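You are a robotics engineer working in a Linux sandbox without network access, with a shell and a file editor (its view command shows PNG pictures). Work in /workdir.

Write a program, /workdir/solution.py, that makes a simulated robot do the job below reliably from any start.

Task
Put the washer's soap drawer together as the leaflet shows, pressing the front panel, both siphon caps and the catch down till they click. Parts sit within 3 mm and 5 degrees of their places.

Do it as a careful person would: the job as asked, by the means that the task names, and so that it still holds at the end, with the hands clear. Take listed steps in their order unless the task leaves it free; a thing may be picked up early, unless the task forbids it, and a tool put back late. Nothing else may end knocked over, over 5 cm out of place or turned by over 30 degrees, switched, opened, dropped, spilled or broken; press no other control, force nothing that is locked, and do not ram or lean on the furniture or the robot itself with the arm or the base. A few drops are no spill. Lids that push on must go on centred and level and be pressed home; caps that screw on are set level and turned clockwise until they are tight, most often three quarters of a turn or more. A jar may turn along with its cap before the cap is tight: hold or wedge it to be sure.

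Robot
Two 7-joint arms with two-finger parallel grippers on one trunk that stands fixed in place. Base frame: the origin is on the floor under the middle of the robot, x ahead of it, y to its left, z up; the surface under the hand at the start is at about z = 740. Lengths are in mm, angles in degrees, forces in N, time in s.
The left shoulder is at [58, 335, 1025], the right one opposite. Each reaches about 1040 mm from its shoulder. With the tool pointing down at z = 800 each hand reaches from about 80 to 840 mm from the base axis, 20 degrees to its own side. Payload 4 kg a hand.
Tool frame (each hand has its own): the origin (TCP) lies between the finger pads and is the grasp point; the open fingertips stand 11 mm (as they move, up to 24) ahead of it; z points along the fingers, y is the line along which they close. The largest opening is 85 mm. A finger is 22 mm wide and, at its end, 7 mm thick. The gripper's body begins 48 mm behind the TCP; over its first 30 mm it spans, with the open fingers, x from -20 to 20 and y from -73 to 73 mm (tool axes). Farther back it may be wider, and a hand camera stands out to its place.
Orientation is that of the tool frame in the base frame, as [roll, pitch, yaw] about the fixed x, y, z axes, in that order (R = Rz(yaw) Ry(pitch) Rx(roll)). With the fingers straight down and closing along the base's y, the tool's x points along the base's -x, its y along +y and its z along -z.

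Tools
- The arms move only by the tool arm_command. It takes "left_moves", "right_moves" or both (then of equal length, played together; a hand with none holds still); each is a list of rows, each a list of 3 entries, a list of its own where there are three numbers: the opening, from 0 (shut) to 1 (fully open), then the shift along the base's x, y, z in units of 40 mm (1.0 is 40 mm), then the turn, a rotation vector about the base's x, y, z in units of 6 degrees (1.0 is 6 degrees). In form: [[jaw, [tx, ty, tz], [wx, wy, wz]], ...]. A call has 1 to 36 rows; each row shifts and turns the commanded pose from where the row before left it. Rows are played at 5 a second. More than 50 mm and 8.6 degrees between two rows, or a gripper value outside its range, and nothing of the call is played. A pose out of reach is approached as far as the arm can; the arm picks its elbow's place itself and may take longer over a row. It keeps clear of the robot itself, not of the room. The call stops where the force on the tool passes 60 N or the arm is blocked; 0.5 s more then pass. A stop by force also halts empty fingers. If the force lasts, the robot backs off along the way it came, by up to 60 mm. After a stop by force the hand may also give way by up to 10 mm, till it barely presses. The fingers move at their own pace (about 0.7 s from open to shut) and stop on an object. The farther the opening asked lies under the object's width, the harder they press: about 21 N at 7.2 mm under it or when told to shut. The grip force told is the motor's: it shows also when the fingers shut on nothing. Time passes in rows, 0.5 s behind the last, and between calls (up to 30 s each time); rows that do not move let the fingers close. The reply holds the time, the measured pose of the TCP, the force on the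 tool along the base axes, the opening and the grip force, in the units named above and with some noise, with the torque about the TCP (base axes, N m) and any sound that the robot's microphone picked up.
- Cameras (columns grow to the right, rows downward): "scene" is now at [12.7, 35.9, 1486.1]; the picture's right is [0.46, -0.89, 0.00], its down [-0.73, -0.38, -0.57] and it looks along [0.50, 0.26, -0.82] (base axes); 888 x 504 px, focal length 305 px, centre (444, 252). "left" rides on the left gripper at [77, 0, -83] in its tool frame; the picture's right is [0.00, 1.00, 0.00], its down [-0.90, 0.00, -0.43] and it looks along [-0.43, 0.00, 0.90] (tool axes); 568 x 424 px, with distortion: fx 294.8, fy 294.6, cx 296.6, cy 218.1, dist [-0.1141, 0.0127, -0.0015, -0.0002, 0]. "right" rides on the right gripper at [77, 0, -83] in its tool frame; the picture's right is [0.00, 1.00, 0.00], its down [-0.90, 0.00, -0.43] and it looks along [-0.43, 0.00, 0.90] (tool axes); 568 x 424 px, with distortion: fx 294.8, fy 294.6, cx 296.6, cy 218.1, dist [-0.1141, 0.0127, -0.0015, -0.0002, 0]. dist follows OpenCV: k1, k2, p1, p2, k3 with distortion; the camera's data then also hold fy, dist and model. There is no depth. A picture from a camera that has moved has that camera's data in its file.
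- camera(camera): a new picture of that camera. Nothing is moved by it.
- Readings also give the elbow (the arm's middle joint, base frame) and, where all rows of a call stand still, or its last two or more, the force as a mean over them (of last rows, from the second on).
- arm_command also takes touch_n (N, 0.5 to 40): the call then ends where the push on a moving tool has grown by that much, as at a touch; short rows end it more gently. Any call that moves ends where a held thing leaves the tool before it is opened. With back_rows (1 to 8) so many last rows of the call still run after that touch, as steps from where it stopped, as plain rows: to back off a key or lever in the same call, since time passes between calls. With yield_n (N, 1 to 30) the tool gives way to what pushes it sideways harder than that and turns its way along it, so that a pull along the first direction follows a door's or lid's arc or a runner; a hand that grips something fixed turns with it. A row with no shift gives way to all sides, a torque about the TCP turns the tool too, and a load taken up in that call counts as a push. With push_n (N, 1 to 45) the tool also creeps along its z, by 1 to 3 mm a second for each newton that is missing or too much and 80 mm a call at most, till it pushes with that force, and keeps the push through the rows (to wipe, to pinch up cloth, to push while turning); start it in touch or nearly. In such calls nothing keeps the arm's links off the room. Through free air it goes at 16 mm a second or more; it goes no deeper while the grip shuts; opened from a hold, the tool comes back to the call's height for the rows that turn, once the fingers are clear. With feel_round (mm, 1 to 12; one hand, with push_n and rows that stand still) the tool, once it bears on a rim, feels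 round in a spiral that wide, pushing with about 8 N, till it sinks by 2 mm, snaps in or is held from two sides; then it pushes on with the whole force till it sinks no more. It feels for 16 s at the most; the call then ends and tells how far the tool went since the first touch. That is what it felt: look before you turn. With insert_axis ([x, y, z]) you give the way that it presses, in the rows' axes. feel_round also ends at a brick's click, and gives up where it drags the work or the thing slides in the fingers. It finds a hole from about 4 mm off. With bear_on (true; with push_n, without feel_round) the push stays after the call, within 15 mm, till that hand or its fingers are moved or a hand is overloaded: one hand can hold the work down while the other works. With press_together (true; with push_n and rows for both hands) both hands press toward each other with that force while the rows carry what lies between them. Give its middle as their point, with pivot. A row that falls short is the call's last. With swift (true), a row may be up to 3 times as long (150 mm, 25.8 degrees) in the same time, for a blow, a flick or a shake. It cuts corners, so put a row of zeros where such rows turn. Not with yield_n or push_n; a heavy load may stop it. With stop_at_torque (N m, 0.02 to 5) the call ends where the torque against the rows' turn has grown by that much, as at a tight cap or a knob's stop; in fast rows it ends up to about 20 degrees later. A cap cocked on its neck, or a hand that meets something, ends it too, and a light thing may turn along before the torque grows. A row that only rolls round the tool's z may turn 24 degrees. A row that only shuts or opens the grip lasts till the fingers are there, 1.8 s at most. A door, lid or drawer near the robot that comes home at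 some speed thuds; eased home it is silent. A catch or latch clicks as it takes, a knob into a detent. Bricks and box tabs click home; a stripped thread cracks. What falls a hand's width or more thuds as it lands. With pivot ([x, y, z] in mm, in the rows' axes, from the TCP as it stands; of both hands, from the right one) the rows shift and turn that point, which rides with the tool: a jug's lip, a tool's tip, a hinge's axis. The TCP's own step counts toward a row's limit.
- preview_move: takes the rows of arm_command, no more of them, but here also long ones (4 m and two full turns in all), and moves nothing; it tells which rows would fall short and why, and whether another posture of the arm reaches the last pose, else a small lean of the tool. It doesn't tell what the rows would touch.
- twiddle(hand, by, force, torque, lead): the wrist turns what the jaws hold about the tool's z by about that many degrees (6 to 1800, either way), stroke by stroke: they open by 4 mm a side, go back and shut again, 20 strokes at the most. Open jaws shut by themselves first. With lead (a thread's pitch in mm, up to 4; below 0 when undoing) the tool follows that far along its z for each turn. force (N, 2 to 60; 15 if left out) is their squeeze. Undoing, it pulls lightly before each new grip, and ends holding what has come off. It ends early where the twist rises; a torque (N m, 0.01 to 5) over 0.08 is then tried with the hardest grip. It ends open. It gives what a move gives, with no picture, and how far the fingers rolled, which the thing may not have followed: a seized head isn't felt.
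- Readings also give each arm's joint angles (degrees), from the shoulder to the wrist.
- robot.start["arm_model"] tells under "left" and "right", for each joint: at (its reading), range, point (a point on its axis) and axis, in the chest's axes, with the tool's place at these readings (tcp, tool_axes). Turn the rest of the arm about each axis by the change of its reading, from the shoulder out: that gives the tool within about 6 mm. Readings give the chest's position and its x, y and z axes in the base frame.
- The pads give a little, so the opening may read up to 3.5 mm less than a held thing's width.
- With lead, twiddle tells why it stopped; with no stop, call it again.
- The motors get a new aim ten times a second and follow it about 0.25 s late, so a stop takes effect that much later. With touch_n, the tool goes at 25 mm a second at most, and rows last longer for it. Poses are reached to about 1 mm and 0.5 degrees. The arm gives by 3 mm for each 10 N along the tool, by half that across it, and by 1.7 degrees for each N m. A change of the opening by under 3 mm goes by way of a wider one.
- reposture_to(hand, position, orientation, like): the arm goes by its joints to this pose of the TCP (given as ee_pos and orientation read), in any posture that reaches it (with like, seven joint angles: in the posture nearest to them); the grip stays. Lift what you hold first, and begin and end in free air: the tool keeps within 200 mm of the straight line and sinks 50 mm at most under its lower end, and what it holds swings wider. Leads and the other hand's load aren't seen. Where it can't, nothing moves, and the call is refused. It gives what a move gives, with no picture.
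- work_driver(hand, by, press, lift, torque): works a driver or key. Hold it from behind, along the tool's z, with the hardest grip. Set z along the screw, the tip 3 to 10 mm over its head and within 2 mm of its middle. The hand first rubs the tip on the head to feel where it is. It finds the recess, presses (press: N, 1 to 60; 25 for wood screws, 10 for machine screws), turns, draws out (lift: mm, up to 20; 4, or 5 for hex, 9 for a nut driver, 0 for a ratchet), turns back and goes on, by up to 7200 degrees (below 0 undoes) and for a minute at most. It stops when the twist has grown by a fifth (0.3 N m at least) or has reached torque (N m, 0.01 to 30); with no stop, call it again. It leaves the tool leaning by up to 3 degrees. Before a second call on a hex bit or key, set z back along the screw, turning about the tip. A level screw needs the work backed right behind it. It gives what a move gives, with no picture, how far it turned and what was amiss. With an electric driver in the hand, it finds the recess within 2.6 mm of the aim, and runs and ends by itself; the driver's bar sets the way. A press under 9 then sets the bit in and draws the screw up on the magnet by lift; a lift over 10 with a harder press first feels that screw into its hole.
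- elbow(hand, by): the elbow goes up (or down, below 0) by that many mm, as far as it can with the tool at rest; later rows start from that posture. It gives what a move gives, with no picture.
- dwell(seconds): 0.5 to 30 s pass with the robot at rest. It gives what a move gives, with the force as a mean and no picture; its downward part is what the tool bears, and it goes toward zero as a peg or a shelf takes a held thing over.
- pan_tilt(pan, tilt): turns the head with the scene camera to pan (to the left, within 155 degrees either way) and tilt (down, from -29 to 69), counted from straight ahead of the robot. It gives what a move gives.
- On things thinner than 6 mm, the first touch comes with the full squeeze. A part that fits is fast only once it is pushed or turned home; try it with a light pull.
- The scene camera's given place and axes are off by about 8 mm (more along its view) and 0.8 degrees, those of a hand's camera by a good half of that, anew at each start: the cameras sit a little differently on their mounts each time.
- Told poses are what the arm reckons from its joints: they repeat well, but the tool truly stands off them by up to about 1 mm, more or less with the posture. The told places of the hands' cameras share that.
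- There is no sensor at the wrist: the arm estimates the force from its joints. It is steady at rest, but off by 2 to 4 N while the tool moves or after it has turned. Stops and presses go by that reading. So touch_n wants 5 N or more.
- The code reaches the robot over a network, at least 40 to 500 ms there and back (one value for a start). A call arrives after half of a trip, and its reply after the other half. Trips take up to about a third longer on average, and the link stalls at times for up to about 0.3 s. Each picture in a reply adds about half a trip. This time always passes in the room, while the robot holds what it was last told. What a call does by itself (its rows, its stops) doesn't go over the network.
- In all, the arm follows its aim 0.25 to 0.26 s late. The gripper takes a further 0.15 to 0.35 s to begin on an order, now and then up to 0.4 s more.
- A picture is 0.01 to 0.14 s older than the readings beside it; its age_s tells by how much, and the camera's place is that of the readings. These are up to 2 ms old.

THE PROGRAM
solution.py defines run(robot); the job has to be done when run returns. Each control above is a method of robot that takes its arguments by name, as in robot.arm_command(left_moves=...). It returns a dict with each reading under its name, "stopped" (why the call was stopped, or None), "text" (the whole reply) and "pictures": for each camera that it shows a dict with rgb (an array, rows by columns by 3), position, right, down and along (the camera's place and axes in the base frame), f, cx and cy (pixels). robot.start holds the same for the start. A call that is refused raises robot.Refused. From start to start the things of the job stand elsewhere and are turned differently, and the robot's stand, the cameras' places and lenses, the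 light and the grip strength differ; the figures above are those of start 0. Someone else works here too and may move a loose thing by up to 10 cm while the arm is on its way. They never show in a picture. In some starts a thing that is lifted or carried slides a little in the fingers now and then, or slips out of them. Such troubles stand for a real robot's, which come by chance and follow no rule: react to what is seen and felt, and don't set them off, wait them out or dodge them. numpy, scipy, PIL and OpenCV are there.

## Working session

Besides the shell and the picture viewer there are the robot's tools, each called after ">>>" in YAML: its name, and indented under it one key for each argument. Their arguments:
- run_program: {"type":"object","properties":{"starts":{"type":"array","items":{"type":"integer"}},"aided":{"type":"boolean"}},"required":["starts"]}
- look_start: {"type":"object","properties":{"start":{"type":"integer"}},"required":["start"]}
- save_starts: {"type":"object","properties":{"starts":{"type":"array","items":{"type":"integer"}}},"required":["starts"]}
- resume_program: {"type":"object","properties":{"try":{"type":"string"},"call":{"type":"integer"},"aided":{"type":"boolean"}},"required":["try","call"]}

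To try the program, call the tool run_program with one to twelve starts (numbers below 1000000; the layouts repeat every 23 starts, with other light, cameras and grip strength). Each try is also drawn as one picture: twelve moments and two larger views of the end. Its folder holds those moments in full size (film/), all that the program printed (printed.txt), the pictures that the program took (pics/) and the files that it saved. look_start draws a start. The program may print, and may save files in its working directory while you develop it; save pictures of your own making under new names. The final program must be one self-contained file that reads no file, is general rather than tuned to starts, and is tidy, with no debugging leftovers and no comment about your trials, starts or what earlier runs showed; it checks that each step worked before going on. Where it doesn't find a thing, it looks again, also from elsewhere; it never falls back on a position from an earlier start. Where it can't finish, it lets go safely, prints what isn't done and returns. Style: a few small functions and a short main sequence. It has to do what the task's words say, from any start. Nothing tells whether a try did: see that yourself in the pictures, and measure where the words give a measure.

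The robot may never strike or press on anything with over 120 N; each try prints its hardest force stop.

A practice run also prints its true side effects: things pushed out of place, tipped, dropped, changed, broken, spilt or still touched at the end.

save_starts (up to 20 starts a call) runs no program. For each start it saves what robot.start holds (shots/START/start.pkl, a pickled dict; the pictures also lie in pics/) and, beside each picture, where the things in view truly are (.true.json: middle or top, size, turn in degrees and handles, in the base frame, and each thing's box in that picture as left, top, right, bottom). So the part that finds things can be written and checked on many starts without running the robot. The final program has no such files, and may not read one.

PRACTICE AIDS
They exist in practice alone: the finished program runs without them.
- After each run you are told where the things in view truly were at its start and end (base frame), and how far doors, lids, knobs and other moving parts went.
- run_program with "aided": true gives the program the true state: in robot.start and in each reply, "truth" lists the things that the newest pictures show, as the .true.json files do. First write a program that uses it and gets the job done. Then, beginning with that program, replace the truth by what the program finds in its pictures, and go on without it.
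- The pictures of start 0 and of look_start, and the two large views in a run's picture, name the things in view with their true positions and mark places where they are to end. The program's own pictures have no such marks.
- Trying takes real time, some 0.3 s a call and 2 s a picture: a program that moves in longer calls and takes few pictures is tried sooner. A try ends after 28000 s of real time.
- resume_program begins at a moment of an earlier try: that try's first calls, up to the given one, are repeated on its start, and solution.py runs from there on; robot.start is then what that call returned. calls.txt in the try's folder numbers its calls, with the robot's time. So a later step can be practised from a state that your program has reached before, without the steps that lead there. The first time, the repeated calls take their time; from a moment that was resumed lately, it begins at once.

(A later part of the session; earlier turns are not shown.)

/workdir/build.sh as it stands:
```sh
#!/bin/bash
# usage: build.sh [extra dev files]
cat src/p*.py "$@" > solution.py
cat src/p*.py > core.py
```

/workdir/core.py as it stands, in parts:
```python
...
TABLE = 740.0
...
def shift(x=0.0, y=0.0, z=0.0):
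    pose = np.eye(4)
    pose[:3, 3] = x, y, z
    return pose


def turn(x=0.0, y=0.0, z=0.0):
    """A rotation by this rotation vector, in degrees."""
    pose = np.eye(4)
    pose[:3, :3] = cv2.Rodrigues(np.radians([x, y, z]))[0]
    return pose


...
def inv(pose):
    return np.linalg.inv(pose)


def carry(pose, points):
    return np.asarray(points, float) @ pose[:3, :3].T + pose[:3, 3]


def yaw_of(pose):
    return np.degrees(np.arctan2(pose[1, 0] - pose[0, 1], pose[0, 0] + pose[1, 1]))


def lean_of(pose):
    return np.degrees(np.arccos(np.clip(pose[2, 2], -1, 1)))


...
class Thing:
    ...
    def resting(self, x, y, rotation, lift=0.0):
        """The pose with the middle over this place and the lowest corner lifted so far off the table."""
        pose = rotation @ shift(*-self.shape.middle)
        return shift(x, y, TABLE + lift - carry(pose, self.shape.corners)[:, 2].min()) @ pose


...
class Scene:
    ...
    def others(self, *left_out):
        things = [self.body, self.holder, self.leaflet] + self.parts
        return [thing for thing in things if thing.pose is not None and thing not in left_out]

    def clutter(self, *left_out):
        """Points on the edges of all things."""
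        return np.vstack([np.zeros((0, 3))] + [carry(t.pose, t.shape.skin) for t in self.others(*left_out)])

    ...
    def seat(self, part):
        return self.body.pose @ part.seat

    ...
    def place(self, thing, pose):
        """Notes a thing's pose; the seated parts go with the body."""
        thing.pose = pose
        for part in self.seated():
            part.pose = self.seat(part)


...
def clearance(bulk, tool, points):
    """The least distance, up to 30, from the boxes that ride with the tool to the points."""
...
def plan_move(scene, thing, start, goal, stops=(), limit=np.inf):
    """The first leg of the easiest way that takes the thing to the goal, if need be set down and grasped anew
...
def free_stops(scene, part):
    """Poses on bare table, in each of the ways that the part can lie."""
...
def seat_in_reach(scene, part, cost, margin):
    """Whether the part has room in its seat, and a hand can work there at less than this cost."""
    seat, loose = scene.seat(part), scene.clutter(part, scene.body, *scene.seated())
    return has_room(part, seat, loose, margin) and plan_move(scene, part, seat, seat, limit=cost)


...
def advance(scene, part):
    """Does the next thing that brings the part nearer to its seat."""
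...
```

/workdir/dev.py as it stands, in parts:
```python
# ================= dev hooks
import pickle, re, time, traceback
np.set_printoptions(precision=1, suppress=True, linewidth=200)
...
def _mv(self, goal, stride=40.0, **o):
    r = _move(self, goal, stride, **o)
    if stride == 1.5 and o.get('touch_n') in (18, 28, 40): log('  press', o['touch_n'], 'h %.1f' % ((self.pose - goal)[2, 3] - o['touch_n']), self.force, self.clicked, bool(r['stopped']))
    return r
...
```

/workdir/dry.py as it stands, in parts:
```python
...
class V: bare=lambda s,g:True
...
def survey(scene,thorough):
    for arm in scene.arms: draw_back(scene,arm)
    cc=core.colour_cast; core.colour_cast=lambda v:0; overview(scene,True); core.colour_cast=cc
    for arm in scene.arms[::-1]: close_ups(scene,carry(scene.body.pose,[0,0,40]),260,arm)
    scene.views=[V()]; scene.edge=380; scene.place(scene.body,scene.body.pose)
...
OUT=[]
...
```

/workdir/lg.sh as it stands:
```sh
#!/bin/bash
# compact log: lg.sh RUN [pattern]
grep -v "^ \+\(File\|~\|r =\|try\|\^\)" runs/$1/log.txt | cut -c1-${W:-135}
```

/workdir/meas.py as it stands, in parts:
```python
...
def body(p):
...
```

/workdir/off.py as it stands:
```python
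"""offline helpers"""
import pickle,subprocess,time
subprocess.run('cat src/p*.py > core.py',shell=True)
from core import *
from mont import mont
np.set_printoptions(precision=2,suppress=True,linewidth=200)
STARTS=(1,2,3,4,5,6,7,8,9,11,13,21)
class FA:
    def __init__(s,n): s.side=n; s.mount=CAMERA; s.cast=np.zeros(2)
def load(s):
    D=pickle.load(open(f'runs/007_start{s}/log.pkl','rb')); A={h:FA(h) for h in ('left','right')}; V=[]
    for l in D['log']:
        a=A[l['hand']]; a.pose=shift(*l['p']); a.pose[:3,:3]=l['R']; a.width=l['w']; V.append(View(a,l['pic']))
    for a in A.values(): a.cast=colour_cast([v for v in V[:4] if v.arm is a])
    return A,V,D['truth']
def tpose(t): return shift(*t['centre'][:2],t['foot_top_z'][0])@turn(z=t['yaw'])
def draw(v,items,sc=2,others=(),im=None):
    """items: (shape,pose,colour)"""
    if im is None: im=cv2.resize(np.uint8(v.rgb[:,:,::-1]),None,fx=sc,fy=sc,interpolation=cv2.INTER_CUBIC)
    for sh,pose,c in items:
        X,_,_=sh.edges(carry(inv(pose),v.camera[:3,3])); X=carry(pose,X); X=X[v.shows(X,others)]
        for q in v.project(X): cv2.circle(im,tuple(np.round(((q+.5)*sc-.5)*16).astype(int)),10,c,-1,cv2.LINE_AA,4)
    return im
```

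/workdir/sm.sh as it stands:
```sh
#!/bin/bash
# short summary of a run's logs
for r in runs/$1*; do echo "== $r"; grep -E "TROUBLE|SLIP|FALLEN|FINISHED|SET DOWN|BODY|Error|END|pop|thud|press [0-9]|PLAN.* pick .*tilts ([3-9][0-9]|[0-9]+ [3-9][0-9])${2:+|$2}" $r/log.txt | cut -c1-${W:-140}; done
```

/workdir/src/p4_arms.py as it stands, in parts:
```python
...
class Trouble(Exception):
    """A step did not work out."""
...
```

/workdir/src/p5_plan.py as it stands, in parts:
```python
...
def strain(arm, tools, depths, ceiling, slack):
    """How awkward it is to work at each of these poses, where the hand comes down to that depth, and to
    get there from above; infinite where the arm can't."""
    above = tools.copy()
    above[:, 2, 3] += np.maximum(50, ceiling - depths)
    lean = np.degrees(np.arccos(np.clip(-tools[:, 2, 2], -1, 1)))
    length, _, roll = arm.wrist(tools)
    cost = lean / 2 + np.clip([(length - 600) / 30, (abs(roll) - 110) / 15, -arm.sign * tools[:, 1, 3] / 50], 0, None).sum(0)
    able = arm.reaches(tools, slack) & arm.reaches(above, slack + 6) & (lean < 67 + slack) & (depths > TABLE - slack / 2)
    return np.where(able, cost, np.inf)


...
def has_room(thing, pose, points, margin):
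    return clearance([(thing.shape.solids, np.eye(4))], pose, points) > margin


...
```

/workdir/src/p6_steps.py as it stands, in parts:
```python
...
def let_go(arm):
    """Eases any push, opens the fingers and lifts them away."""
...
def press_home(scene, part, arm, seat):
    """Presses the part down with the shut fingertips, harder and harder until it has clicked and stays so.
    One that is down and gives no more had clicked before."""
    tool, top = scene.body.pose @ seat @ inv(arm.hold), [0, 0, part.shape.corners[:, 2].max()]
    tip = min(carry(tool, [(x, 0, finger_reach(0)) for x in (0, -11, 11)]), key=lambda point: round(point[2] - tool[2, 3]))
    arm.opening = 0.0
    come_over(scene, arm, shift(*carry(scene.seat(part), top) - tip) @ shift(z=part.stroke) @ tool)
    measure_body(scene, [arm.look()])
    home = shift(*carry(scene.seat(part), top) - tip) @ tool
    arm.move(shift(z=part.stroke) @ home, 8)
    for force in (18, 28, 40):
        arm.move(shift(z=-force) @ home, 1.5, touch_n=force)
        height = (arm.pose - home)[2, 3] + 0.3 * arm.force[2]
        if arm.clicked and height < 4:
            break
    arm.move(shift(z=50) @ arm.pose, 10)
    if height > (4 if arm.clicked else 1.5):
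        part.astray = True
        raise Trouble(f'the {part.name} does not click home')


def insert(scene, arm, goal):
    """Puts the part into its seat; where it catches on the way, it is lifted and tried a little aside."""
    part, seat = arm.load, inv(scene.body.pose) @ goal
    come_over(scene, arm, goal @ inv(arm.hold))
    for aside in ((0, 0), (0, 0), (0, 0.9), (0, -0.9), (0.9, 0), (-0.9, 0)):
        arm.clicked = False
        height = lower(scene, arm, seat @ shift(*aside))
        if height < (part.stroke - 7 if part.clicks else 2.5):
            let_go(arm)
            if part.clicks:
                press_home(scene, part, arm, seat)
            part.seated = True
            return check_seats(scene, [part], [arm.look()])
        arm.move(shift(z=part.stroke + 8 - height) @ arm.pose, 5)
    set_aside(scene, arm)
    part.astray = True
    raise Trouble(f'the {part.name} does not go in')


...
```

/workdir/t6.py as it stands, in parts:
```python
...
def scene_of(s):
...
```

```bash
cd /workdir && W=160 ./lg.sh 021_start88 | sed -n '/PLAN powder comb pick/,/ 411.4/p' | grep -v "joints" | awk 'NR<40' | grep -v "powder comb v.*xx"; python3 vw.py 021_start88 1.5 2 - 66 69 70 70r
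```

```text
 356.1 PLAN powder comb pick right w26 cost 30 tilts 24 24 seat cpu 0
 367.4    fit powder comb v [64] [-0.7  0.1 -0.2  0.2  0.1 -0. ] 0.85
 371.1    fit powder comb v [65] [ 0.4 -0.2 -0.   0.3  0.4 -0. ] 0.76
 374.6    fit powder comb v [66] [-0.1  0.1  0.   0.1  0.2  0. ] 0.63
 374.6    fit powder comb v [66] [-0.   0.3  0.1 -2.1 -0.3  2.8] 0.64
 374.6    fit powder comb v [66] [-0.   0.4  0.1 -2.5 -0.3  3.3] 0.64
 374.6   held 26.1 [-0.1  0.5  0.1 -0.   0.1  0.4]
 374.6 PLAN powder comb held right w22 cost 16 tilts 25 24 seat cpu 0
 379.2    fit powder comb v [67] [-0.  -0.7  0.1  1.7 -0.1  0.2] 0.68
 379.2    fit powder comb v [67] [-0.1 -0.1  0.1 -0.3 -0.   0.6] 0.73
 379.2    fit powder comb v [67] [-0.2  0.3  0.1 -3.6  0.6  5.3] 0.74
 379.2    fit drawer body v [67] [ 0.   0.   0.2  1.4 -0.9  0.9] 1.00
 381.2    fit powder comb v [68] [-0.  -0.7  0.   1.8  0.1  0.3] 0.55
 381.2    fit powder comb v [68] [-0.1 -0.1  0.1 -1.1  0.1  1.8] 0.56
 381.2    fit powder comb v [68] [-0.1  0.5  0.1 -4.7  0.2  6.6] 0.58
 381.2    fit drawer body v [68] [ 0.1  0.1 -0.   0.4 -0.1  1. ] 0.99
 382.6    fit powder comb v [69] [-0.1 -0.9  0.2  1.9  0.2  0.3] 0.58
 382.6    fit powder comb v [69] [-0.1 -0.1  0.2 -0.4  0.   0.7] 0.58
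 382.6    fit powder comb v [69] [-0.1  0.   0.2 -1.2  0.   1.8] 0.64
 382.6    fit drawer body v [69] [ 0.  -0.  -0.1  0.4  0.   1.3] 0.98
 384.0    fit powder comb v [70] [ 0.  -0.8  0.1  1.8 -0.1  0.3] 0.51
 384.0    fit powder comb v [70] [-0.  -0.2  0.1 -0.6 -0.   1.1] 0.53
 384.0    fit powder comb v [70] [-0.1  0.1  0.1 -2.2 -0.   3.3] 0.55
 384.0    fit drawer body v [70] [-0.  -0.1  0.1 -0.2  0.2  0.6] 0.97
 394.0    > right stopped in row 33 (right hand): TOUCH |  F [0.  1.1 0.4]
 394.0   down 6.7 F [0.  1.1 0.4] w 26.1
 397.0    fit powder comb v [71] [-0.1 -0.6  0.   1.9  0.3  0.3] 0.57
 397.0    fit powder comb v [71] [-0.1 -0.1  0.1 -0.1  0.   0.1] 0.60
 397.0    fit powder comb v [71] [-0.1 -0.1  0.1 -0.   0.   0.1] 0.60
 397.0    fit drawer body v [71] [ 0.1 -0.1 -0.2 -0.1 -0.7  0.8] 0.99
 398.4    fit powder comb v [72] [-0.2 -0.6  0.1  1.9  0.4  0.3] 0.61
 398.4    fit powder comb v [72] [-0.1 -0.1  0.2  0.1  0.  -0.1] 0.61
 398.4    fit powder comb v [72] [-0.1 -0.1  0.1  0.2  0.  -0.1] 0.61
 398.4    fit drawer body v [72] [ 0.  -0.1  0.1 -0.2  0.1  0.7] 0.98
 399.9    fit powder comb v [73] [-0.1 -0.6  0.   1.9  0.4  0.3] 0.60
 399.9    fit powder comb v [73] [-0.1 -0.1  0.1 -0.   0.1  0.1] 0.60
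 399.9    fit powder comb v [73] [-0.1 -0.1  0.1 -0.1  0.1  0.3] 0.60
 399.9    fit drawer body v [73] [ 0.  -0.  -0.1 -0.1 -0.2  0.7] 0.97
 401.3    fit powder comb v [74] [-0.1 -0.7  0.1  1.9  0.3  0.3] 0.60
```

View /workdir/v/a.png

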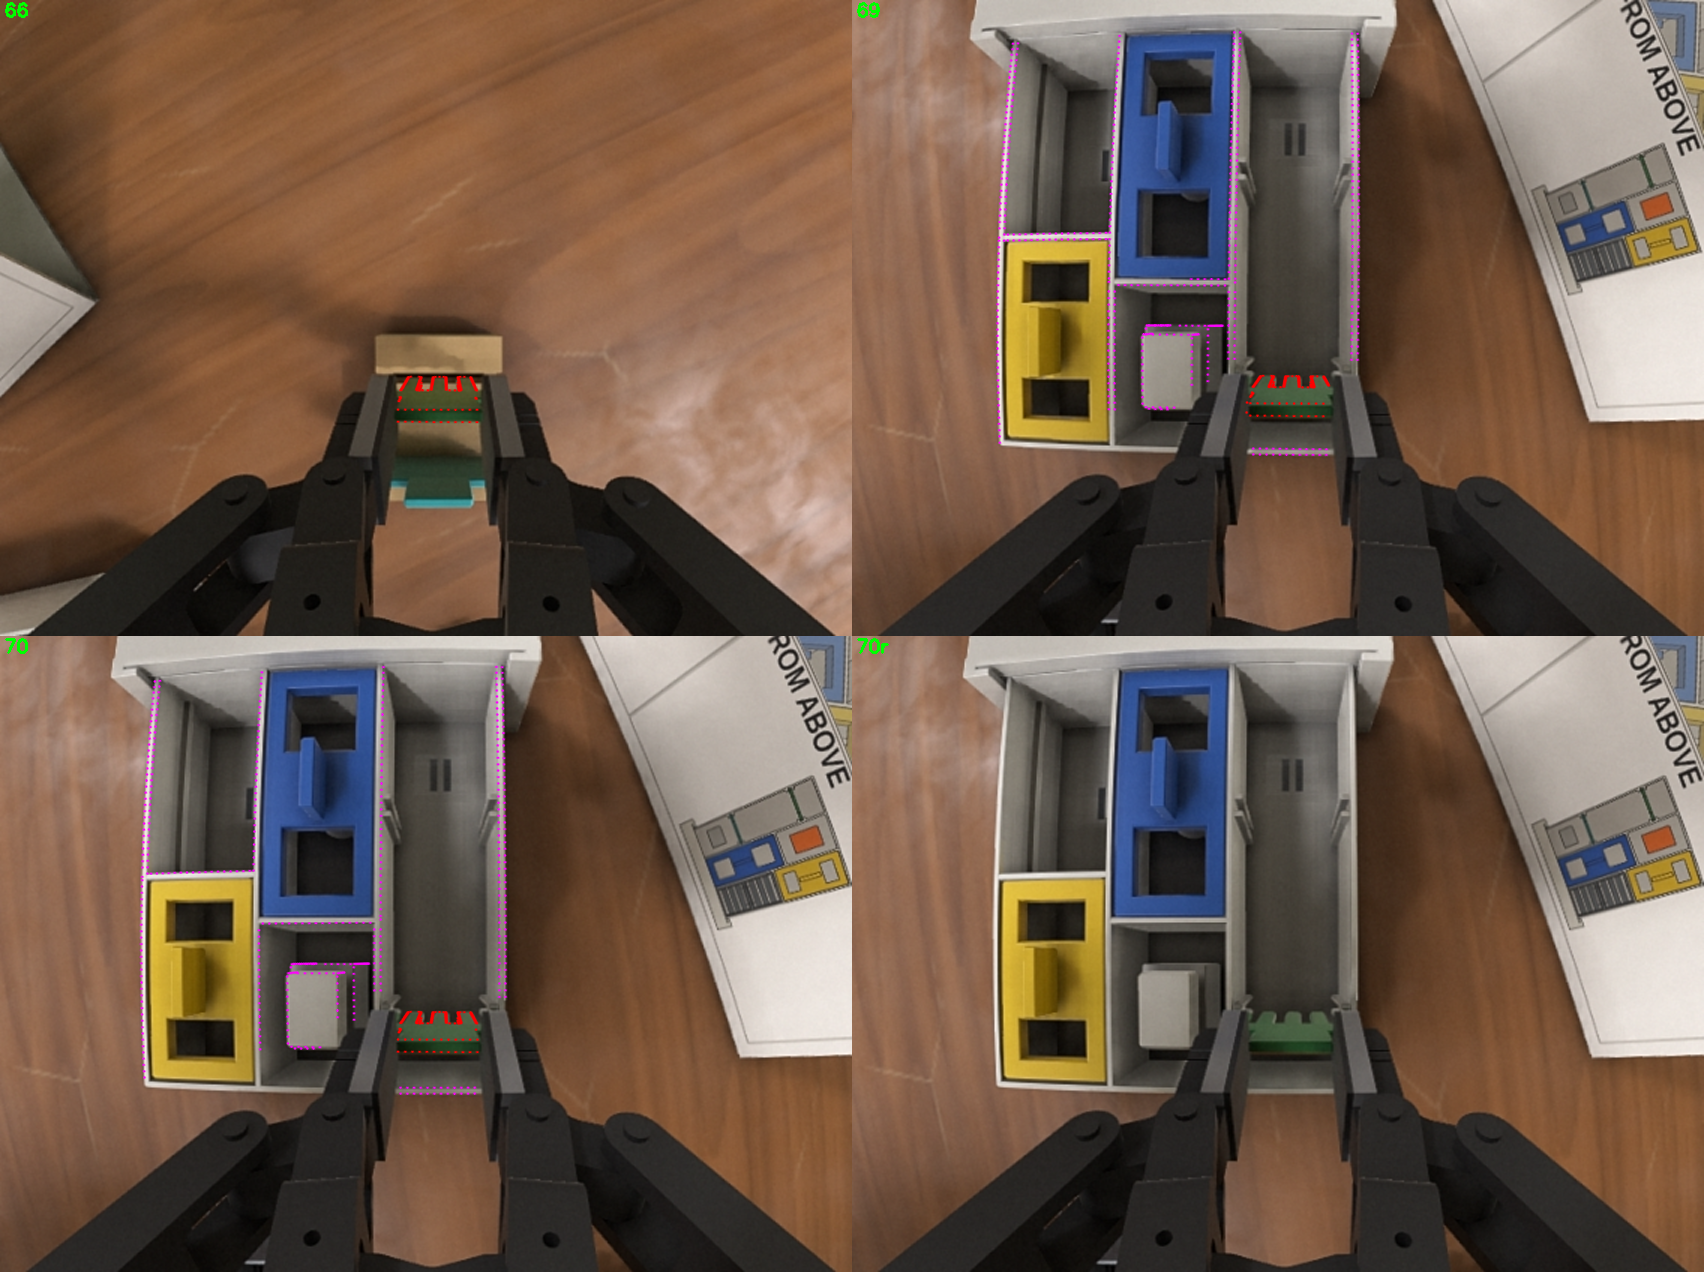

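```bash
cd /workdir && python3 - <<'EOF'
def sub(f,a,b):
    s=open(f).read(); assert s.count(a)==1,(f,a,s.count(a)); open(f,'w').write(s.replace(a,b))
f='src/p6_steps.py'
sub(f,'''    """Presses the part down with the shut fingertips, harder and harder until it has clicked and stays so.
    One that is down and gives no more had clicked before."""''','''    """Presses the part down with the shut fingertips and feels that it is home. A part that clicks is pressed
    harder and harder until it has; if it is down and gives no more, it had clicked before."""''')
sub(f,"for force in (18, 28, 40):","for force in (18, 28, 40) if part.clicks else (8,):")
sub(f,"""    if height > (4 if arm.clicked else 1.5):
        part.astray = True
        raise Trouble(f'the {part.name} does not click home')""","""    if height > (4 if arm.clicked else 2):
        part.astray = True
        raise Trouble(f'the {part.name} does not go home')""")
sub(f,"""        if height < (part.stroke - 7 if part.clicks else 2.5):
            let_go(arm)
            if part.clicks:
""","""        if height < (part.stroke - 7 if part.clicks else part.stroke / 3):
            let_go(arm)
            if part.clicks or height > 2:
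""")
sub('dev.py',"o.get('touch_n') in (18, 28, 40)","len(sys._getframe(1).f_code.co_name) == 10")
sub('dev.py',"import pickle, re, time, traceback","import pickle, re, sys, time, traceback")
EOF
./build.sh dev.py; grep -n "" runs/021_start86/calls.txt | tail -3; W=150 ./lg.sh 021_start86 | tail -12 | head -3
```

```text
114:114 225.5 s camera
115:115 227.2 s arm_command
116:116 229.1 s arm_command
 225.4    fit yellow grille v [38] [ 0.  -0.   0.3  0.3  0.1 -0.1] 0.72
 229.1    > right stopped in row 5 (right hand): the held thing left the tool; the commanded pose is now the measured one |  F [0.8 0.8 1.2]
 229.1 Traceback (most recent call last):
```

>>> run_program:
  starts: [86,88,90,91]

```text
start 86: the program ran to its end; ended at 430 s after 257 calls; force stops 0; side effects: none; picture: runs/022_start86/film.png
truly, at the start (base frame, mm): soap drawer body middle [606.0, 32.0, 771.0], turned 174.0 degrees; blue grille middle [418.0, 67.0, 753.0], turned -137.0 degrees; yellow grille middle [420.0, -59.0, 753.0], turned -57.0 degrees; tablet sieve middle [577.0, -217.0, 762.0], turned -133.0 degrees; liquid gate middle [704.0, -287.0, 781.0], turned -94.0 degrees; powder comb middle [744.0, -289.0, 781.0], turned -94.0 degrees; blue siphon cap middle [704.0, 198.0, 758.0], turned -93.0 degrees; yellow siphon cap middle [650.0, -106.0, 758.0], turned -110.0 degrees; release catch middle [400.0, 194.0, 751.0], turned -125.0 degrees; drawer front panel middle [568.0, 283.0, 773.0], turned 9.0 degrees; small pine holder middle [724.0, -288.0, 753.0], turned -4.0 degrees; leaflet middle [847.0, 67.0, 873.0], turned -89.0 degrees
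truly, at the end (base frame, mm): soap drawer body middle [606.0, 30.0, 771.0], turned 174.0 degrees; blue grille middle [611.0, 68.0, 801.0], turned 174.0 degrees; yellow grille middle [546.0, -14.0, 801.0], turned -6.0 degrees; tablet sieve middle [557.0, 84.0, 796.0], turned 173.0 degrees; liquid gate middle [663.0, 54.0, 779.0], turned -6.0 degrees; powder comb middle [653.0, -41.0, 779.0], turned -6.0 degrees; release catch middle [599.0, -32.0, 797.0], turned 174.0 degrees; drawer front panel middle [617.0, 134.0, 774.0], turned 174.0 degrees

start 88: the program ran to its end; ended at 734 s after 359 calls; force stops 0; side effects: none; picture: runs/022_start88/film.png
truly, at the start (base frame, mm): soap drawer body middle [693.0, 129.0, 771.0], turned 171.0 degrees; blue grille middle [534.0, 246.0, 753.0], turned 10.0 degrees; yellow grille middle [491.0, 50.0, 753.0], turned -150.0 degrees; tablet sieve middle [596.0, -95.0, 762.0], turned -95.0 degrees; liquid gate middle [753.0, -143.0, 781.0], turned -117.0 degrees; powder comb middle [789.0, -161.0, 781.0], turned -117.0 degrees; blue siphon cap middle [690.0, 290.0, 758.0], turned -62.0 degrees; yellow siphon cap middle [722.0, -21.0, 758.0], turned -96.0 degrees; release catch middle [438.0, 263.0, 751.0], turned -31.0 degrees; drawer front panel middle [648.0, 427.0, 773.0], turned 4.0 degrees; small pine holder middle [771.0, -152.0, 753.0], turned -27.0 degrees
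truly, at the end (base frame, mm): soap drawer body middle [694.0, 125.0, 771.0], turned 171.0 degrees; blue grille middle [701.0, 162.0, 801.0], turned -9.0 degrees; yellow grille middle [633.0, 84.0, 801.0], turned 171.0 degrees; tablet sieve middle [648.0, 181.0, 796.0], turned -9.0 degrees; liquid gate middle [754.0, 145.0, 779.0], turned -9.0 degrees; powder comb middle [739.0, 51.0, 779.0], turned -9.0 degrees; release catch middle [685.0, 64.0, 797.0], turned 171.0 degrees; drawer front panel middle [711.0, 228.0, 774.0], turned 171.0 degrees
Looking again: the liquid gate slipped out of the fingers
Looking again: the liquid gate is not seen in its place
Looking again: the tablet sieve slipped out of the fingers

start 90: the program ran to its end; ended at 592 s after 269 calls; force stops 0; side effects: none; picture: runs/022_start90/film.png
truly, at the start (base frame, mm): soap drawer body middle [664.0, -86.0, 771.0], turned 25.0 degrees; blue grille middle [478.0, 0.0, 753.0], turned -176.0 degrees; yellow grille middle [479.0, -265.0, 753.0], turned 12.0 degrees; tablet sieve middle [801.0, -426.0, 762.0], turned 45.0 degrees; liquid gate middle [658.0, -335.0, 781.0], turned -76.0 degrees; powder comb middle [696.0, -326.0, 781.0], turned -76.0 degrees; blue siphon cap middle [694.0, 172.0, 758.0], turned -88.0 degrees; yellow siphon cap middle [743.0, -259.0, 758.0], turned 99.0 degrees; release catch middle [429.0, 99.0, 751.0], turned -75.0 degrees; drawer front panel middle [552.0, 211.0, 773.0], turned 157.0 degrees; small pine holder middle [677.0, -331.0, 753.0], turned 14.0 degrees
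truly, at the end (base frame, mm): soap drawer body middle [665.0, -83.0, 771.0], turned 26.0 degrees; blue grille middle [681.0, -117.0, 801.0], turned 26.0 degrees; yellow grille middle [693.0, -14.0, 801.0], turned 26.0 degrees; tablet sieve middle [736.0, -104.0, 796.0], turned 26.0 degrees; liquid gate middle [629.0, -134.0, 779.0], turned -155.0 degrees; powder comb middle [588.0, -49.0, 779.0], turned -154.0 degrees; yellow siphon cap middle [693.0, -14.0, 766.0], turned 120.0 degrees; release catch middle [638.0, -27.0, 797.0], turned -154.0 degrees; drawer front panel middle [710.0, -178.0, 774.0], turned 26.0 degrees; small pine holder middle [677.0, -331.0, 753.0], turned 14.0 degrees

start 91: the program ran to its end; ended at 1133 s after 394 calls; force stops 0; side effects: none; picture: runs/022_start91/film.png
truly, at the start (base frame, mm): soap drawer body middle [666.0, -10.0, 771.0], turned -17.0 degrees; blue grille middle [527.0, 385.0, 753.0], turned 148.0 degrees; yellow grille middle [471.0, -168.0, 753.0], turned -143.0 degrees; tablet sieve middle [480.0, -324.0, 762.0], turned 81.0 degrees; liquid gate middle [722.0, -300.0, 781.0], turned -126.0 degrees; powder comb middle [754.0, -324.0, 781.0], turned -126.0 degrees; blue siphon cap middle [717.0, 169.0, 758.0], turned 172.0 degrees; yellow siphon cap middle [694.0, -211.0, 758.0], turned -127.0 degrees; release catch middle [474.0, 213.0, 751.0], turned -118.0 degrees; drawer front panel middle [686.0, 243.0, 773.0], turned 15.0 degrees; small pine holder middle [738.0, -312.0, 753.0], turned -36.0 degrees
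truly, at the end (base frame, mm): soap drawer body middle [668.0, -7.0, 771.0], turned -17.0 degrees; blue grille middle [657.0, -43.0, 801.0], turned 163.0 degrees; yellow grille middle [735.0, 24.0, 801.0], turned 163.0 degrees; tablet sieve middle [480.0, -324.0, 762.0], turned 81.0 degrees; liquid gate middle [721.0, -300.0, 781.0], turned -126.0 degrees; powder comb middle [697.0, -183.0, 742.0], turned -110.0 degrees; release catch middle [474.0, 213.0, 751.0], turned -118.0 degrees; drawer front panel middle [637.0, -108.0, 774.0], turned -17.0 degrees
Looking again: the powder comb slipped out of the fingers
Looking again: no hand can bring the powder comb to its place
Looking again: no hand can bring the powder comb to its place
Looking again: no hand can bring the powder comb to its place
Looking again: no hand can bring the powder comb to its place
Looking again: no hand can bring the powder comb to its place
Looking again: no hand can bring the powder comb to its place
Looking again: no hand can bring the powder comb to its place
Looking again: no hand can bring the powder comb to its place
Stopped because no hand can bring the powder comb to its place. Not done: powder comb, liquid gate, tablet sieve, release catch.
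```

```bash
cd /workdir; ./sm.sh 022_start88 "down|PLAN liq|PLAN tab" | cut -c1-150 | tail -32; ./sm.sh 022_start91 "PLAN pow" | cut -c1-150 | sed -n 5,16p; ./sm.sh 022_start90 | cut -c1-120
```

```text
 242.3   down 0.4 F [0.5 1.  1.6] w 20.8
 255.7   press 18 h -2.2 [-1.4  1.4  3.7] True True
 282.8   down 2.6 F [-0.3 -2.1 -0.9] w 5.9
 292.1   press 8 h -0.8 [0.6 0.  2.1] False True
 318.5   down -0.0 F [-1.5  1.6  4. ] w 5.9
 358.8   down -0.9 F [ 0.1 -0.9  5.6] w 26.1
 363.3 PLAN liquid gate pick right w26 cost 47 tilts 40 40 seat cpu 1
 376.4 SLIP right [ 742.9 -138.8  862.9] from [ 742.4 -138.5  836.5] to [ 742.4 -138.5  862.7] w 0.0
 376.4 TROUBLE in pick_up the liquid gate slipped out of the fingers
 395.9 FALLEN liquid gate [ 751.3 -144.5  746.    64.2    0. ] 0.59 (1.5, 0.2) [69, 70, 71, 72] cpu 8
 424.8 FALLEN liquid gate [ 751.7 -143.1  746.  -116.8    0. ] 0.56 (1.5, 0.2) [73, 74, 75] cpu 4
 424.8 PLAN liquid gate pick right w26 cost 47 tilts 40 40 seat cpu 1
 440.8 PLAN liquid gate held right w22 cost 27 tilts 40 40 seat cpu 0
 460.4   down 4.1 F [-0.4  1.2  0.9] w 26.1
 475.6   press 8 h -2.7 [-3.4 -1.6  6.4] False False
 477.4 TROUBLE in check_seats the liquid gate is not seen in its place
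 512.9 FALLEN liquid gate [751.2 145.6 743.6 171.1   0.9] 0.65 (3.0, 2.5) [85, 86, 87, 88, 89, 90, 91, 92] cpu 10
 543.9 FALLEN liquid gate [752.1 145.7 745.9 171.2   0. ] 0.83 (1.5, 0.2) [93, 94, 95] cpu 4
 543.9 FINISHED ENTERED liquid gate
 543.9 PLAN tablet sieve pick left w4 cost 5 tilts 0 0 seat cpu 0
 558.2 PLAN tablet sieve held left w0 cost 1 tilts 0 1 seat cpu 0
 561.1    > left stopped in row 10 (left hand): the held thing left the tool; the commanded pose is now the measured one | heard: thud F [ 1
 561.1 SLIP left [622.1  53.9 883.7] from [594.6 -95.5 857.1] to [644.9 181.7 883.9] w 0.0
 561.1 TROUBLE in insert the tablet sieve slipped out of the fingers
 578.0 FALLEN tablet sieve [598.2 -44.  739.7 -79.8   0. ] 0.66 (0.05, 0.2) [99, 100, 101, 102] cpu 20
 620.2 FALLEN tablet sieve [598.  -43.6 740.7 100.7   0. ] 0.74 (0.05, 0.2) [103, 104, 105] cpu 15
 620.2 PLAN tablet sieve pick left w4 cost 3 tilts 0 0 seat cpu 0
 651.4 PLAN tablet sieve held left w0 cost 1 tilts 0 1 seat cpu 0
 666.4   down -0.4 F [0.5 1.9 6.6] w 4.0
 698.2   down 0.7 F [-1.1 -1.   6.8] w 30.0
 711.0   press 18 h -1.2 [2.  1.8 0.8] True True
 734.2 END cpu 118
 315.5 PLAN powder comb pick right w26 cost 14 tilts 8 8 seat cpu 0
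 335.8 PLAN powder comb held right w22 cost 8 tilts 8 9 seat cpu 0
 339.5    > right stopped in row 12 (right hand): the held thing left the tool; the commanded pose is now the measured one | heard: thud F [
 339.5 SLIP right [681.6 -91.3 911.7] from [ 752.6 -324.3  885.8] to [634.1  69.4 910.4] w 0.0
 339.5 TROUBLE in insert the powder comb slipped out of the fingers
 359.2 FALLEN powder comb [ 729.2 -195.7  741.6   70.3   90. ] 0.73 (0.05, 0.2) [56, 57, 58, 59] cpu 10
 394.3 FALLEN powder comb [ 729.5 -195.2  740.9 -109.6   90. ] 0.79 (0.05, 0.2) [60, 61, 62] cpu 8
 394.3 TROUBLE in next_move no hand can bring the powder comb to its place
 441.1 FALLEN powder comb [ 729.3 -195.4  741.7 -109.7   90. ] 0.76 (0.05, 0.2) [63, 64, 65, 66, 67, 68, 69, 70] cpu 14
 477.0 FALLEN powder comb [ 729.5 -195.3  740.7   70.4   90. ] 0.83 (0.05, 0.2) [71, 72, 73] cpu 8
 477.0 TROUBLE in next_move no hand can bring the powder comb to its place
 525.0 FALLEN powder comb [ 729.4 -195.3  741.6   70.3   90. ] 0.72 (0.05, 0.2) [74, 75, 76, 77, 78, 79, 80, 81] cpu 17
== runs/022_start90
 111.8 SET DOWN [545.6 166.8 740.   83.1   0. ]
 176.0   press 18 h -0.0 [-0.7 -1.3  0. ] True True
 230.5   press 18 h 0.2 [-2.1 -0.4  1.1] True True
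 285.1   press 18 h -0.2 [-1.1 -1.5  1.5] True True
 556.0   press 18 h 0.9 [-0.8  2.2  0.9] True True
 591.3 END cpu 32
```

```bash
cd /workdir; cat dry.py; cat t6.py | head -30
```

```text
"""kinematic dry run over the layouts"""
from t6 import *
import core
class V: bare=lambda s,g:True
def follow(self,poses,**o):
    for p in poses:
        if not self.reaches(p,14): OUT.append('!reach%s'%np.round(self.wrist(p))); break
    self.pose=poses[-1]; self.width=self.opening
    if self.load: self.load.pose=self.pose@self.hold; self.width=self.span
    return dict(stopped=None)
Arm.follow=follow; Arm.look=lambda s:None
core.confirm=core.measure_hold=core.check_seats=lambda *a:None
_take=core.take
def take(scene,thing,plan):
    arm,width,hold=plan[1:4]
    OUT.append('%s%s%d/%d%s'%(thing.name[0]+thing.name.split()[-1][:2],arm.side[0].upper(),round(lean_of(thing.pose@inv(hold)@DOWN)),width,'' if plan.direct else '>%d'%round(lean_of(plan.goal))))
    g=Arm.grip
    def grip(s,o): s.opening=o; s.width=width if o==0 else o
    Arm.grip=grip
    try: _take(scene,thing,plan)
    finally: Arm.grip=g
core.take=take
def survey(scene,thorough):
    for arm in scene.arms: draw_back(scene,arm)
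    cc=core.colour_cast; core.colour_cast=lambda v:0; overview(scene,True); core.colour_cast=cc
    for arm in scene.arms[::-1]: close_ups(scene,carry(scene.body.pose,[0,0,40]),260,arm)
    scene.views=[V()]; scene.edge=380; scene.place(scene.body,scene.body.pose)
core.survey=survey
def insert(scene,arm,goal):
    part=arm.load
    come_over(scene,arm,goal@inv(arm.hold)); arm.move(goal@inv(arm.hold)); let_go(arm); part.seated=True; scene.place(scene.body,scene.body.pose)
core.insert=insert
def say(s): raise SystemError(s)
core.print=say
def dry(sc):
    for p in sc.parts:
        if p.foot and lean_of(p.pose)<5: p.play=LEANING
    for a in sc.arms: a.pose=tool_pose((470,250*a.sign,1090),10*a.sign)
    assemble(sc)
    for a in sc.arms: park(sc,a)
OUT=[]
if __name__=='__main__':
  for s in (map(int,sys.argv[1:]) if sys.argv[1:] else range(23)):
    sc=scene_of(s); OUT.clear(); t0=time.time()
    try: dry(sc)
    except (Trouble,SystemError) as e: OUT.append('TROUBLE '+str(e))
    print(s,' '.join(OUT),round(time.time()-t0,1))
from off import *
import json,glob,sys
class R: start=pickle.load(open('shots/0/start.pkl','rb'))
TN={'front panel':'drawer front panel','drawer body':'soap drawer body','holder':'small pine holder'}
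LEAF={1:(917,68,-107),2:(851,58,-94),3:(782,89,-87),4:(863,161,-93),5:(896,163,-89),6:(853,125,-75),7:(906,101,-83),8:(880,97,-79),9:(857,27,-85),11:(852,-10,-101),13:(835,150,-96),21:(859,-112,-100)}
def scene_of(s):
    T={}
    for f in glob.glob(f'shots/{s}/pics/*.true.json'):
        j=json.load(open(f))
        for t in (j if isinstance(j,list) else j.get('things',[])): T[t['name']]=t
    if s in STARTS: T.update(pickle.load(open(f'runs/007_start{s}/log.pkl','rb'))['truth'])
    sc=Scene(R)
    for t in sc.parts+[sc.body,sc.holder]:
        n=TN.get(t.name,t.name)
        if n in T: t.pose=tpose(T[n])@turn(z=90*(t is sc.holder))
    b=sc.body.pose[:2,3]; L=LEAF.get(s,(max(b[0]+190,850),b[1],-90)); sc.leaflet.pose=shift(L[0],L[1],TABLE)@turn(z=L[2])
    return sc
if __name__=='__main__':
  for s in range(23):
    sc=scene_of(s); o=''; t0=time.time()
    for p in sc.parts:
        if p.pose is None: o+='  ?    '; continue
        c=choose(sc,p,sc.seats(p))
        if c: o+=' %s%02d/%02d '%(c[0].side[0],round(lean_of(p.pose@inv(c[2])@DOWN)),c[1])
        else:
            can=lambda P:''.join(a.side[0] for a in sc.arms if any(choose(sc,p,[q],start=q,arms=[a]) for q in P))
            o+=' X%-2s/%-2s '%(can([p.pose]),can(sc.seats(p)[:1]))
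        p.seated=True; sc.place(sc.body,sc.body.pose)
    print('%2d'%s,o,round(time.time()-t0,1))
```

```bash
cd /workdir && cat > dry2.py <<'EOF'
"""dry run of fallen parts: dry2.py part_index rest_x,rest_y n"""
from dry import *
def fallen(k,rest,seed):
    rng=np.random.default_rng(seed); sc=scene_of(seed%23); sc.edge=380; part=sc.parts[k]
    if any(p.pose is None for p in sc.parts): sc.parts=[p for p in sc.parts if p.pose is not None or p is part]
    if part.pose is None: part.pose=shift(560,-200,TABLE)
    for p in sc.parts[:sc.parts.index(part)]: p.seated=True
    sc.place(sc.body,sc.body.pose); pts=sc.clutter(part); a,b=part.pose[:2,3],sc.seat(part)[:2,3]
    while True:
        x,y=a+(b-a)*rng.uniform(0,.9)+rng.normal(0,40,2); pose=part.resting(x,y,turn(z=rng.uniform(0,360))@turn(*rest))
        if x>400 and has_room(part,pose,pts,1) and np.abs(carry(inv(sc.body.pose),[x,y,0])[:2]/[84,100]).max()>1: break
    part.pose=pose
    for a in sc.arms: a.pose=a.rest
    sc.views=[V()]
    return sc,part
if __name__=='__main__':
  k=int(sys.argv[1]); rest=tuple(map(int,sys.argv[2].split(',')))+(0,); ok=0; N=int(sys.argv[3])
  for seed in range(N):
    sc,part=fallen(k,rest,seed); OUT.clear(); t0=time.time(); at=np.r_[carry(part.pose,part.shape.middle)[:2],yaw_of(part.pose)].round()
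    try:
        for _ in range(14):
            if part.seated: break
            if not sc.views: survey(sc,False)
            advance(sc,part)
    except (Trouble,SystemError) as e: OUT.append('TROUBLE '+str(e)[:30])
    ok+=part.seated
    if not part.seated or len(sys.argv)>4: print(seed,at,' '.join(OUT),round(time.time()-t0,1))
  print(part.name,rest,ok,'of',N)
EOF
sed -i 's/depths > TABLE - slack \/ 2/depths > TABLE - 2 - slack \/ 2/' src/p5_plan.py; (python3 dry2.py 5 90,0 20 v > /tmp/a.txt 2>&1 & sleep 2; python3 dry2.py 1 90,0 20 v > /tmp/b.txt 2>&1; wait); cat /tmp/a.txt /tmp/b.txt
```

```text
0 [744.  96. 122.] TROUBLE no hand can bring the powder c 0.5
1 [758. -55. -18.] pcoR18/50>90 pcoR50/26 2.2
2 [551. -70. -42.] TROUBLE no hand can bring the powder c 0.8
3 [ 557. -197. -150.] pcoR50/26 0.8
4 [639. -10.  63.] pcoR2/50>90 pcoR50/26 2.7
5 [ 858. -158.   84.] TROUBLE no hand can bring the powder c 0.7
6 [ 772. -227.  135.] pcoR6/50>90 pcoR50/26 2.4
7 [ 697. -138.  -64.] TROUBLE no hand can bring the powder c 0.5
8 [715. -88. 152.] TROUBLE no hand can bring the powder c 0.5
9 [ 813. -396.   23.] TROUBLE no hand can bring the powder c 0.5
10 [ 733. -157.  122.] pcoR22/50>90 pcoL50/26 2.5
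11 [ 790. -232.   10.] TROUBLE no hand can bring the powder c 0.7
12 [ 792. -176.   65.] TROUBLE no hand can bring the powder c 0.8
13 [ 860. -137.    1.] TROUBLE no hand can bring the powder c 0.5
14 [ 616. -215.  -50.] pcoR2/50>90 pcoR50/26 2.5
15 [ 631. -124.  -20.] pcoR2/50>90 pcoR50/26 2.2
16 [ 558. -170.  -71.] TROUBLE no hand can bring the powder c 1.1
17 [ 689. -120.  133.] pcoR22/50>90 pcoR50/26 3.1
18 [617. -93.  30.] pcoR2/50>90 pcoL50/26 2.9
19 [809. -62.  22.] TROUBLE no hand can bring the powder c 0.8
powder comb (90, 0, 0) 9 of 20
0 [669.  -9.  63.] TROUBLE no hand can bring the yellow s 3.0
1 [784. -31. 147.] ycaR30/20>90 ycaL34/20>0 ycaL0/20 5.9
2 [767.  46.  20.] TROUBLE no hand can bring the yellow s 1.6
3 [ 572. -179.   58.] ycaR2/20>90 ycaR34/20>0 ycaL0/20 9.9
4 [643.  33.  63.] ycaR12/36>90 ycaR34/20>0 ycaL0/20 8.9
5 [826.  55.  16.] TROUBLE no hand can bring the yellow s 1.8
6 [812.  22. 156.] ycaL22/36>90 ycaR34/20>0 ycaR0/20 5.6
7 [727. -51.  81.] ycaR4/36>90 ycaR50/20>0 ycaR24/20 6.6
8 [699. -33. -76.] ycaL8/36>90 ycaL34/20>0 ycaL0/20 8.4
9 [ 734. -180.  -80.] ycaR0/36>90 ycaR42/20>0 ycaR8/20 9.0
10 [ 546. -137.  -34.] ycaR42/20>0 ycaL0/20 2.4
11 [ 757. -154.   10.] ycaR4/36>90 ycaR50/20>0 ycaR0/20 5.3
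12 [ 601. -177.   41.] ycaR26/20>0 ycaR0/20 2.9
13 [ 758. -132.  147.] ycaR4/36>90 ycaL34/20>0 ycaL0/20 9.5
14 [ 522. -181.  -50.] ycaL34/20>0 ycaR0/20 4.4
15 [ 625. -138.  -12.] ycaR2/20>90 ycaR34/20>0 ycaR0/20 9.9
16 [758.  34. 125.] TROUBLE no hand can bring the yellow s 1.3
17 [ 631. -120.  -95.] ycaR0/36>90 ycaR50/20>0 ycaR0/20 6.6
18 [723. -54.   3.] ycaR42/20>0 ycaL0/20 2.6
19 [714. -21. 157.] ycaR6/20>90 ycaL34/20>0 ycaL0/20 7.9
yellow siphon cap (90, 0, 0) 16 of 20
```

```bash
cd /workdir && cat > dry3.py <<'EOF'
from dry2 import *
k=int(sys.argv[1]); rest=tuple(map(int,sys.argv[2].split(',')))+(0,)
for seed in map(int,sys.argv[3:]):
    sc,part=fallen(k,rest,seed); stops=list(free_stops(sc,part))
    a=sum(bool(plan_move(sc,part,part.pose,s)) for s in stops[::6]); b=sum(bool(plan_move(sc,part,s,sc.seat(part))) for s in stops[::2] if lean_of(s)>45 or not part.foot and 0)
    near=min((clearance([(part.shape.solids,np.eye(4))],part.pose,carry(t.pose,t.shape.skin)),t.name) for t in sc.others(part))
    print(seed,'pick',a,'seat',b,'of',len(stops),'near %.0f %s'%near,'seat at',sc.seat(part)[:2,3].round(),round(yaw_of(sc.body.pose)))
EOF
(python3 dry3.py 5 90,0 0 2 5 7 8 9 11 12 13 16 19 > /tmp/a.txt 2>&1 & sleep 2; python3 dry3.py 1 90,0 0 2 5 16 > /tmp/b.txt 2>&1; wait); cat /tmp/a.txt /tmp/b.txt
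```

```text
0 pick 11 seat 43 of 240 near 12 drawer body seat at [647. 155.] -82
2 pick 0 seat 43 of 240 near 6 holder seat at [627. 187.] -12
5 pick 22 seat 41 of 240 near 3 holder seat at [745. 162.] -91
7 pick 22 seat 33 of 240 near 30 blue grille seat at [790. 114.] -100
8 pick 0 seat 56 of 240 near 2 holder seat at [644.  46.] 92
9 pick 0 seat 50 of 240 near 2 liquid gate seat at [741.  12.] -88
11 pick 0 seat 36 of 240 near 3 leaflet seat at [552. -60.] -173
12 pick 0 seat 29 of 240 near 16 holder seat at [739. -85.] 177
13 pick 0 seat 43 of 240 near 25 holder seat at [598.  87.] -3
16 pick 0 seat 34 of 240 near 8 tablet sieve seat at [604. 117.] -6
19 pick 0 seat 26 of 240 near 30 blue grille seat at [737.  56.] 171
0 pick 0 seat 0 of 240 near 8 drawer body seat at [647.  43.] -82
2 pick 0 seat 0 of 240 near 9 drawer body seat at [731. 149.] -12
5 pick 0 seat 0 of 240 near 30 blue grille seat at [728.  52.] -91
16 pick 0 seat 0 of 240 near 3 drawer body seat at [712.  91.] -6
```

```bash
cd /workdir && cat > dry4.py <<'EOF'
from dry2 import *
k=int(sys.argv[1]); rest=tuple(map(int,sys.argv[2].split(',')))+(0,)
for seed in map(int,sys.argv[3:]):
    sc,part=fallen(k,rest,seed); stops=list(free_stops(sc,part))
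    A=[plan_move(sc,part,part.pose,s) for s in stops]; B=[plan_move(sc,part,s,sc.seat(part)) for s in stops]
    print(seed,sum(map(bool,A)),sum(map(bool,B)),sum(bool(a and b) for a,b in zip(A,B)),bool(plan_move(sc,part,part.pose,sc.seat(part),stops)), bool(seat_in_reach(sc,part,50,2.5)))
    print(sorted(round(yaw_of(s)) for s,a in zip(stops,A) if a)[::4]); print(sorted(round(yaw_of(s)) for s,a in zip(stops,B) if a)[::4])
EOF
python3 dry4.py 5 90,0 0 7
```

```text
0 101 86 36 False True
[-176, -168, -153, -147, -127, -118, -111, -89, -78, -49, -27, -11, 1, 9, 17, 27, 33, 46, 52, 64, 93, 100, 125, 141, 165, 180]
[-176, -171, -158, -147, -140, -121, -112, -101, -89, -81, -78, -46, -25, -11, -7, -1, 6, 12, 19, 33, 162, 175]
7 136 77 54 False True
[-177, -168, -158, -153, -142, -135, -121, -116, -104, -97, -95, -88, -82, -79, -67, -58, -52, -47, -26, -22, -7, -1, 5, 19, 33, 49, 59, 69, 78, 97, 106, 147, 156, 168]
[-177, -168, -154, -147, -129, -104, -96, -88, -81, -72, -63, -40, -11, -1, 9, 19, 45, 156, 165, 180]
```

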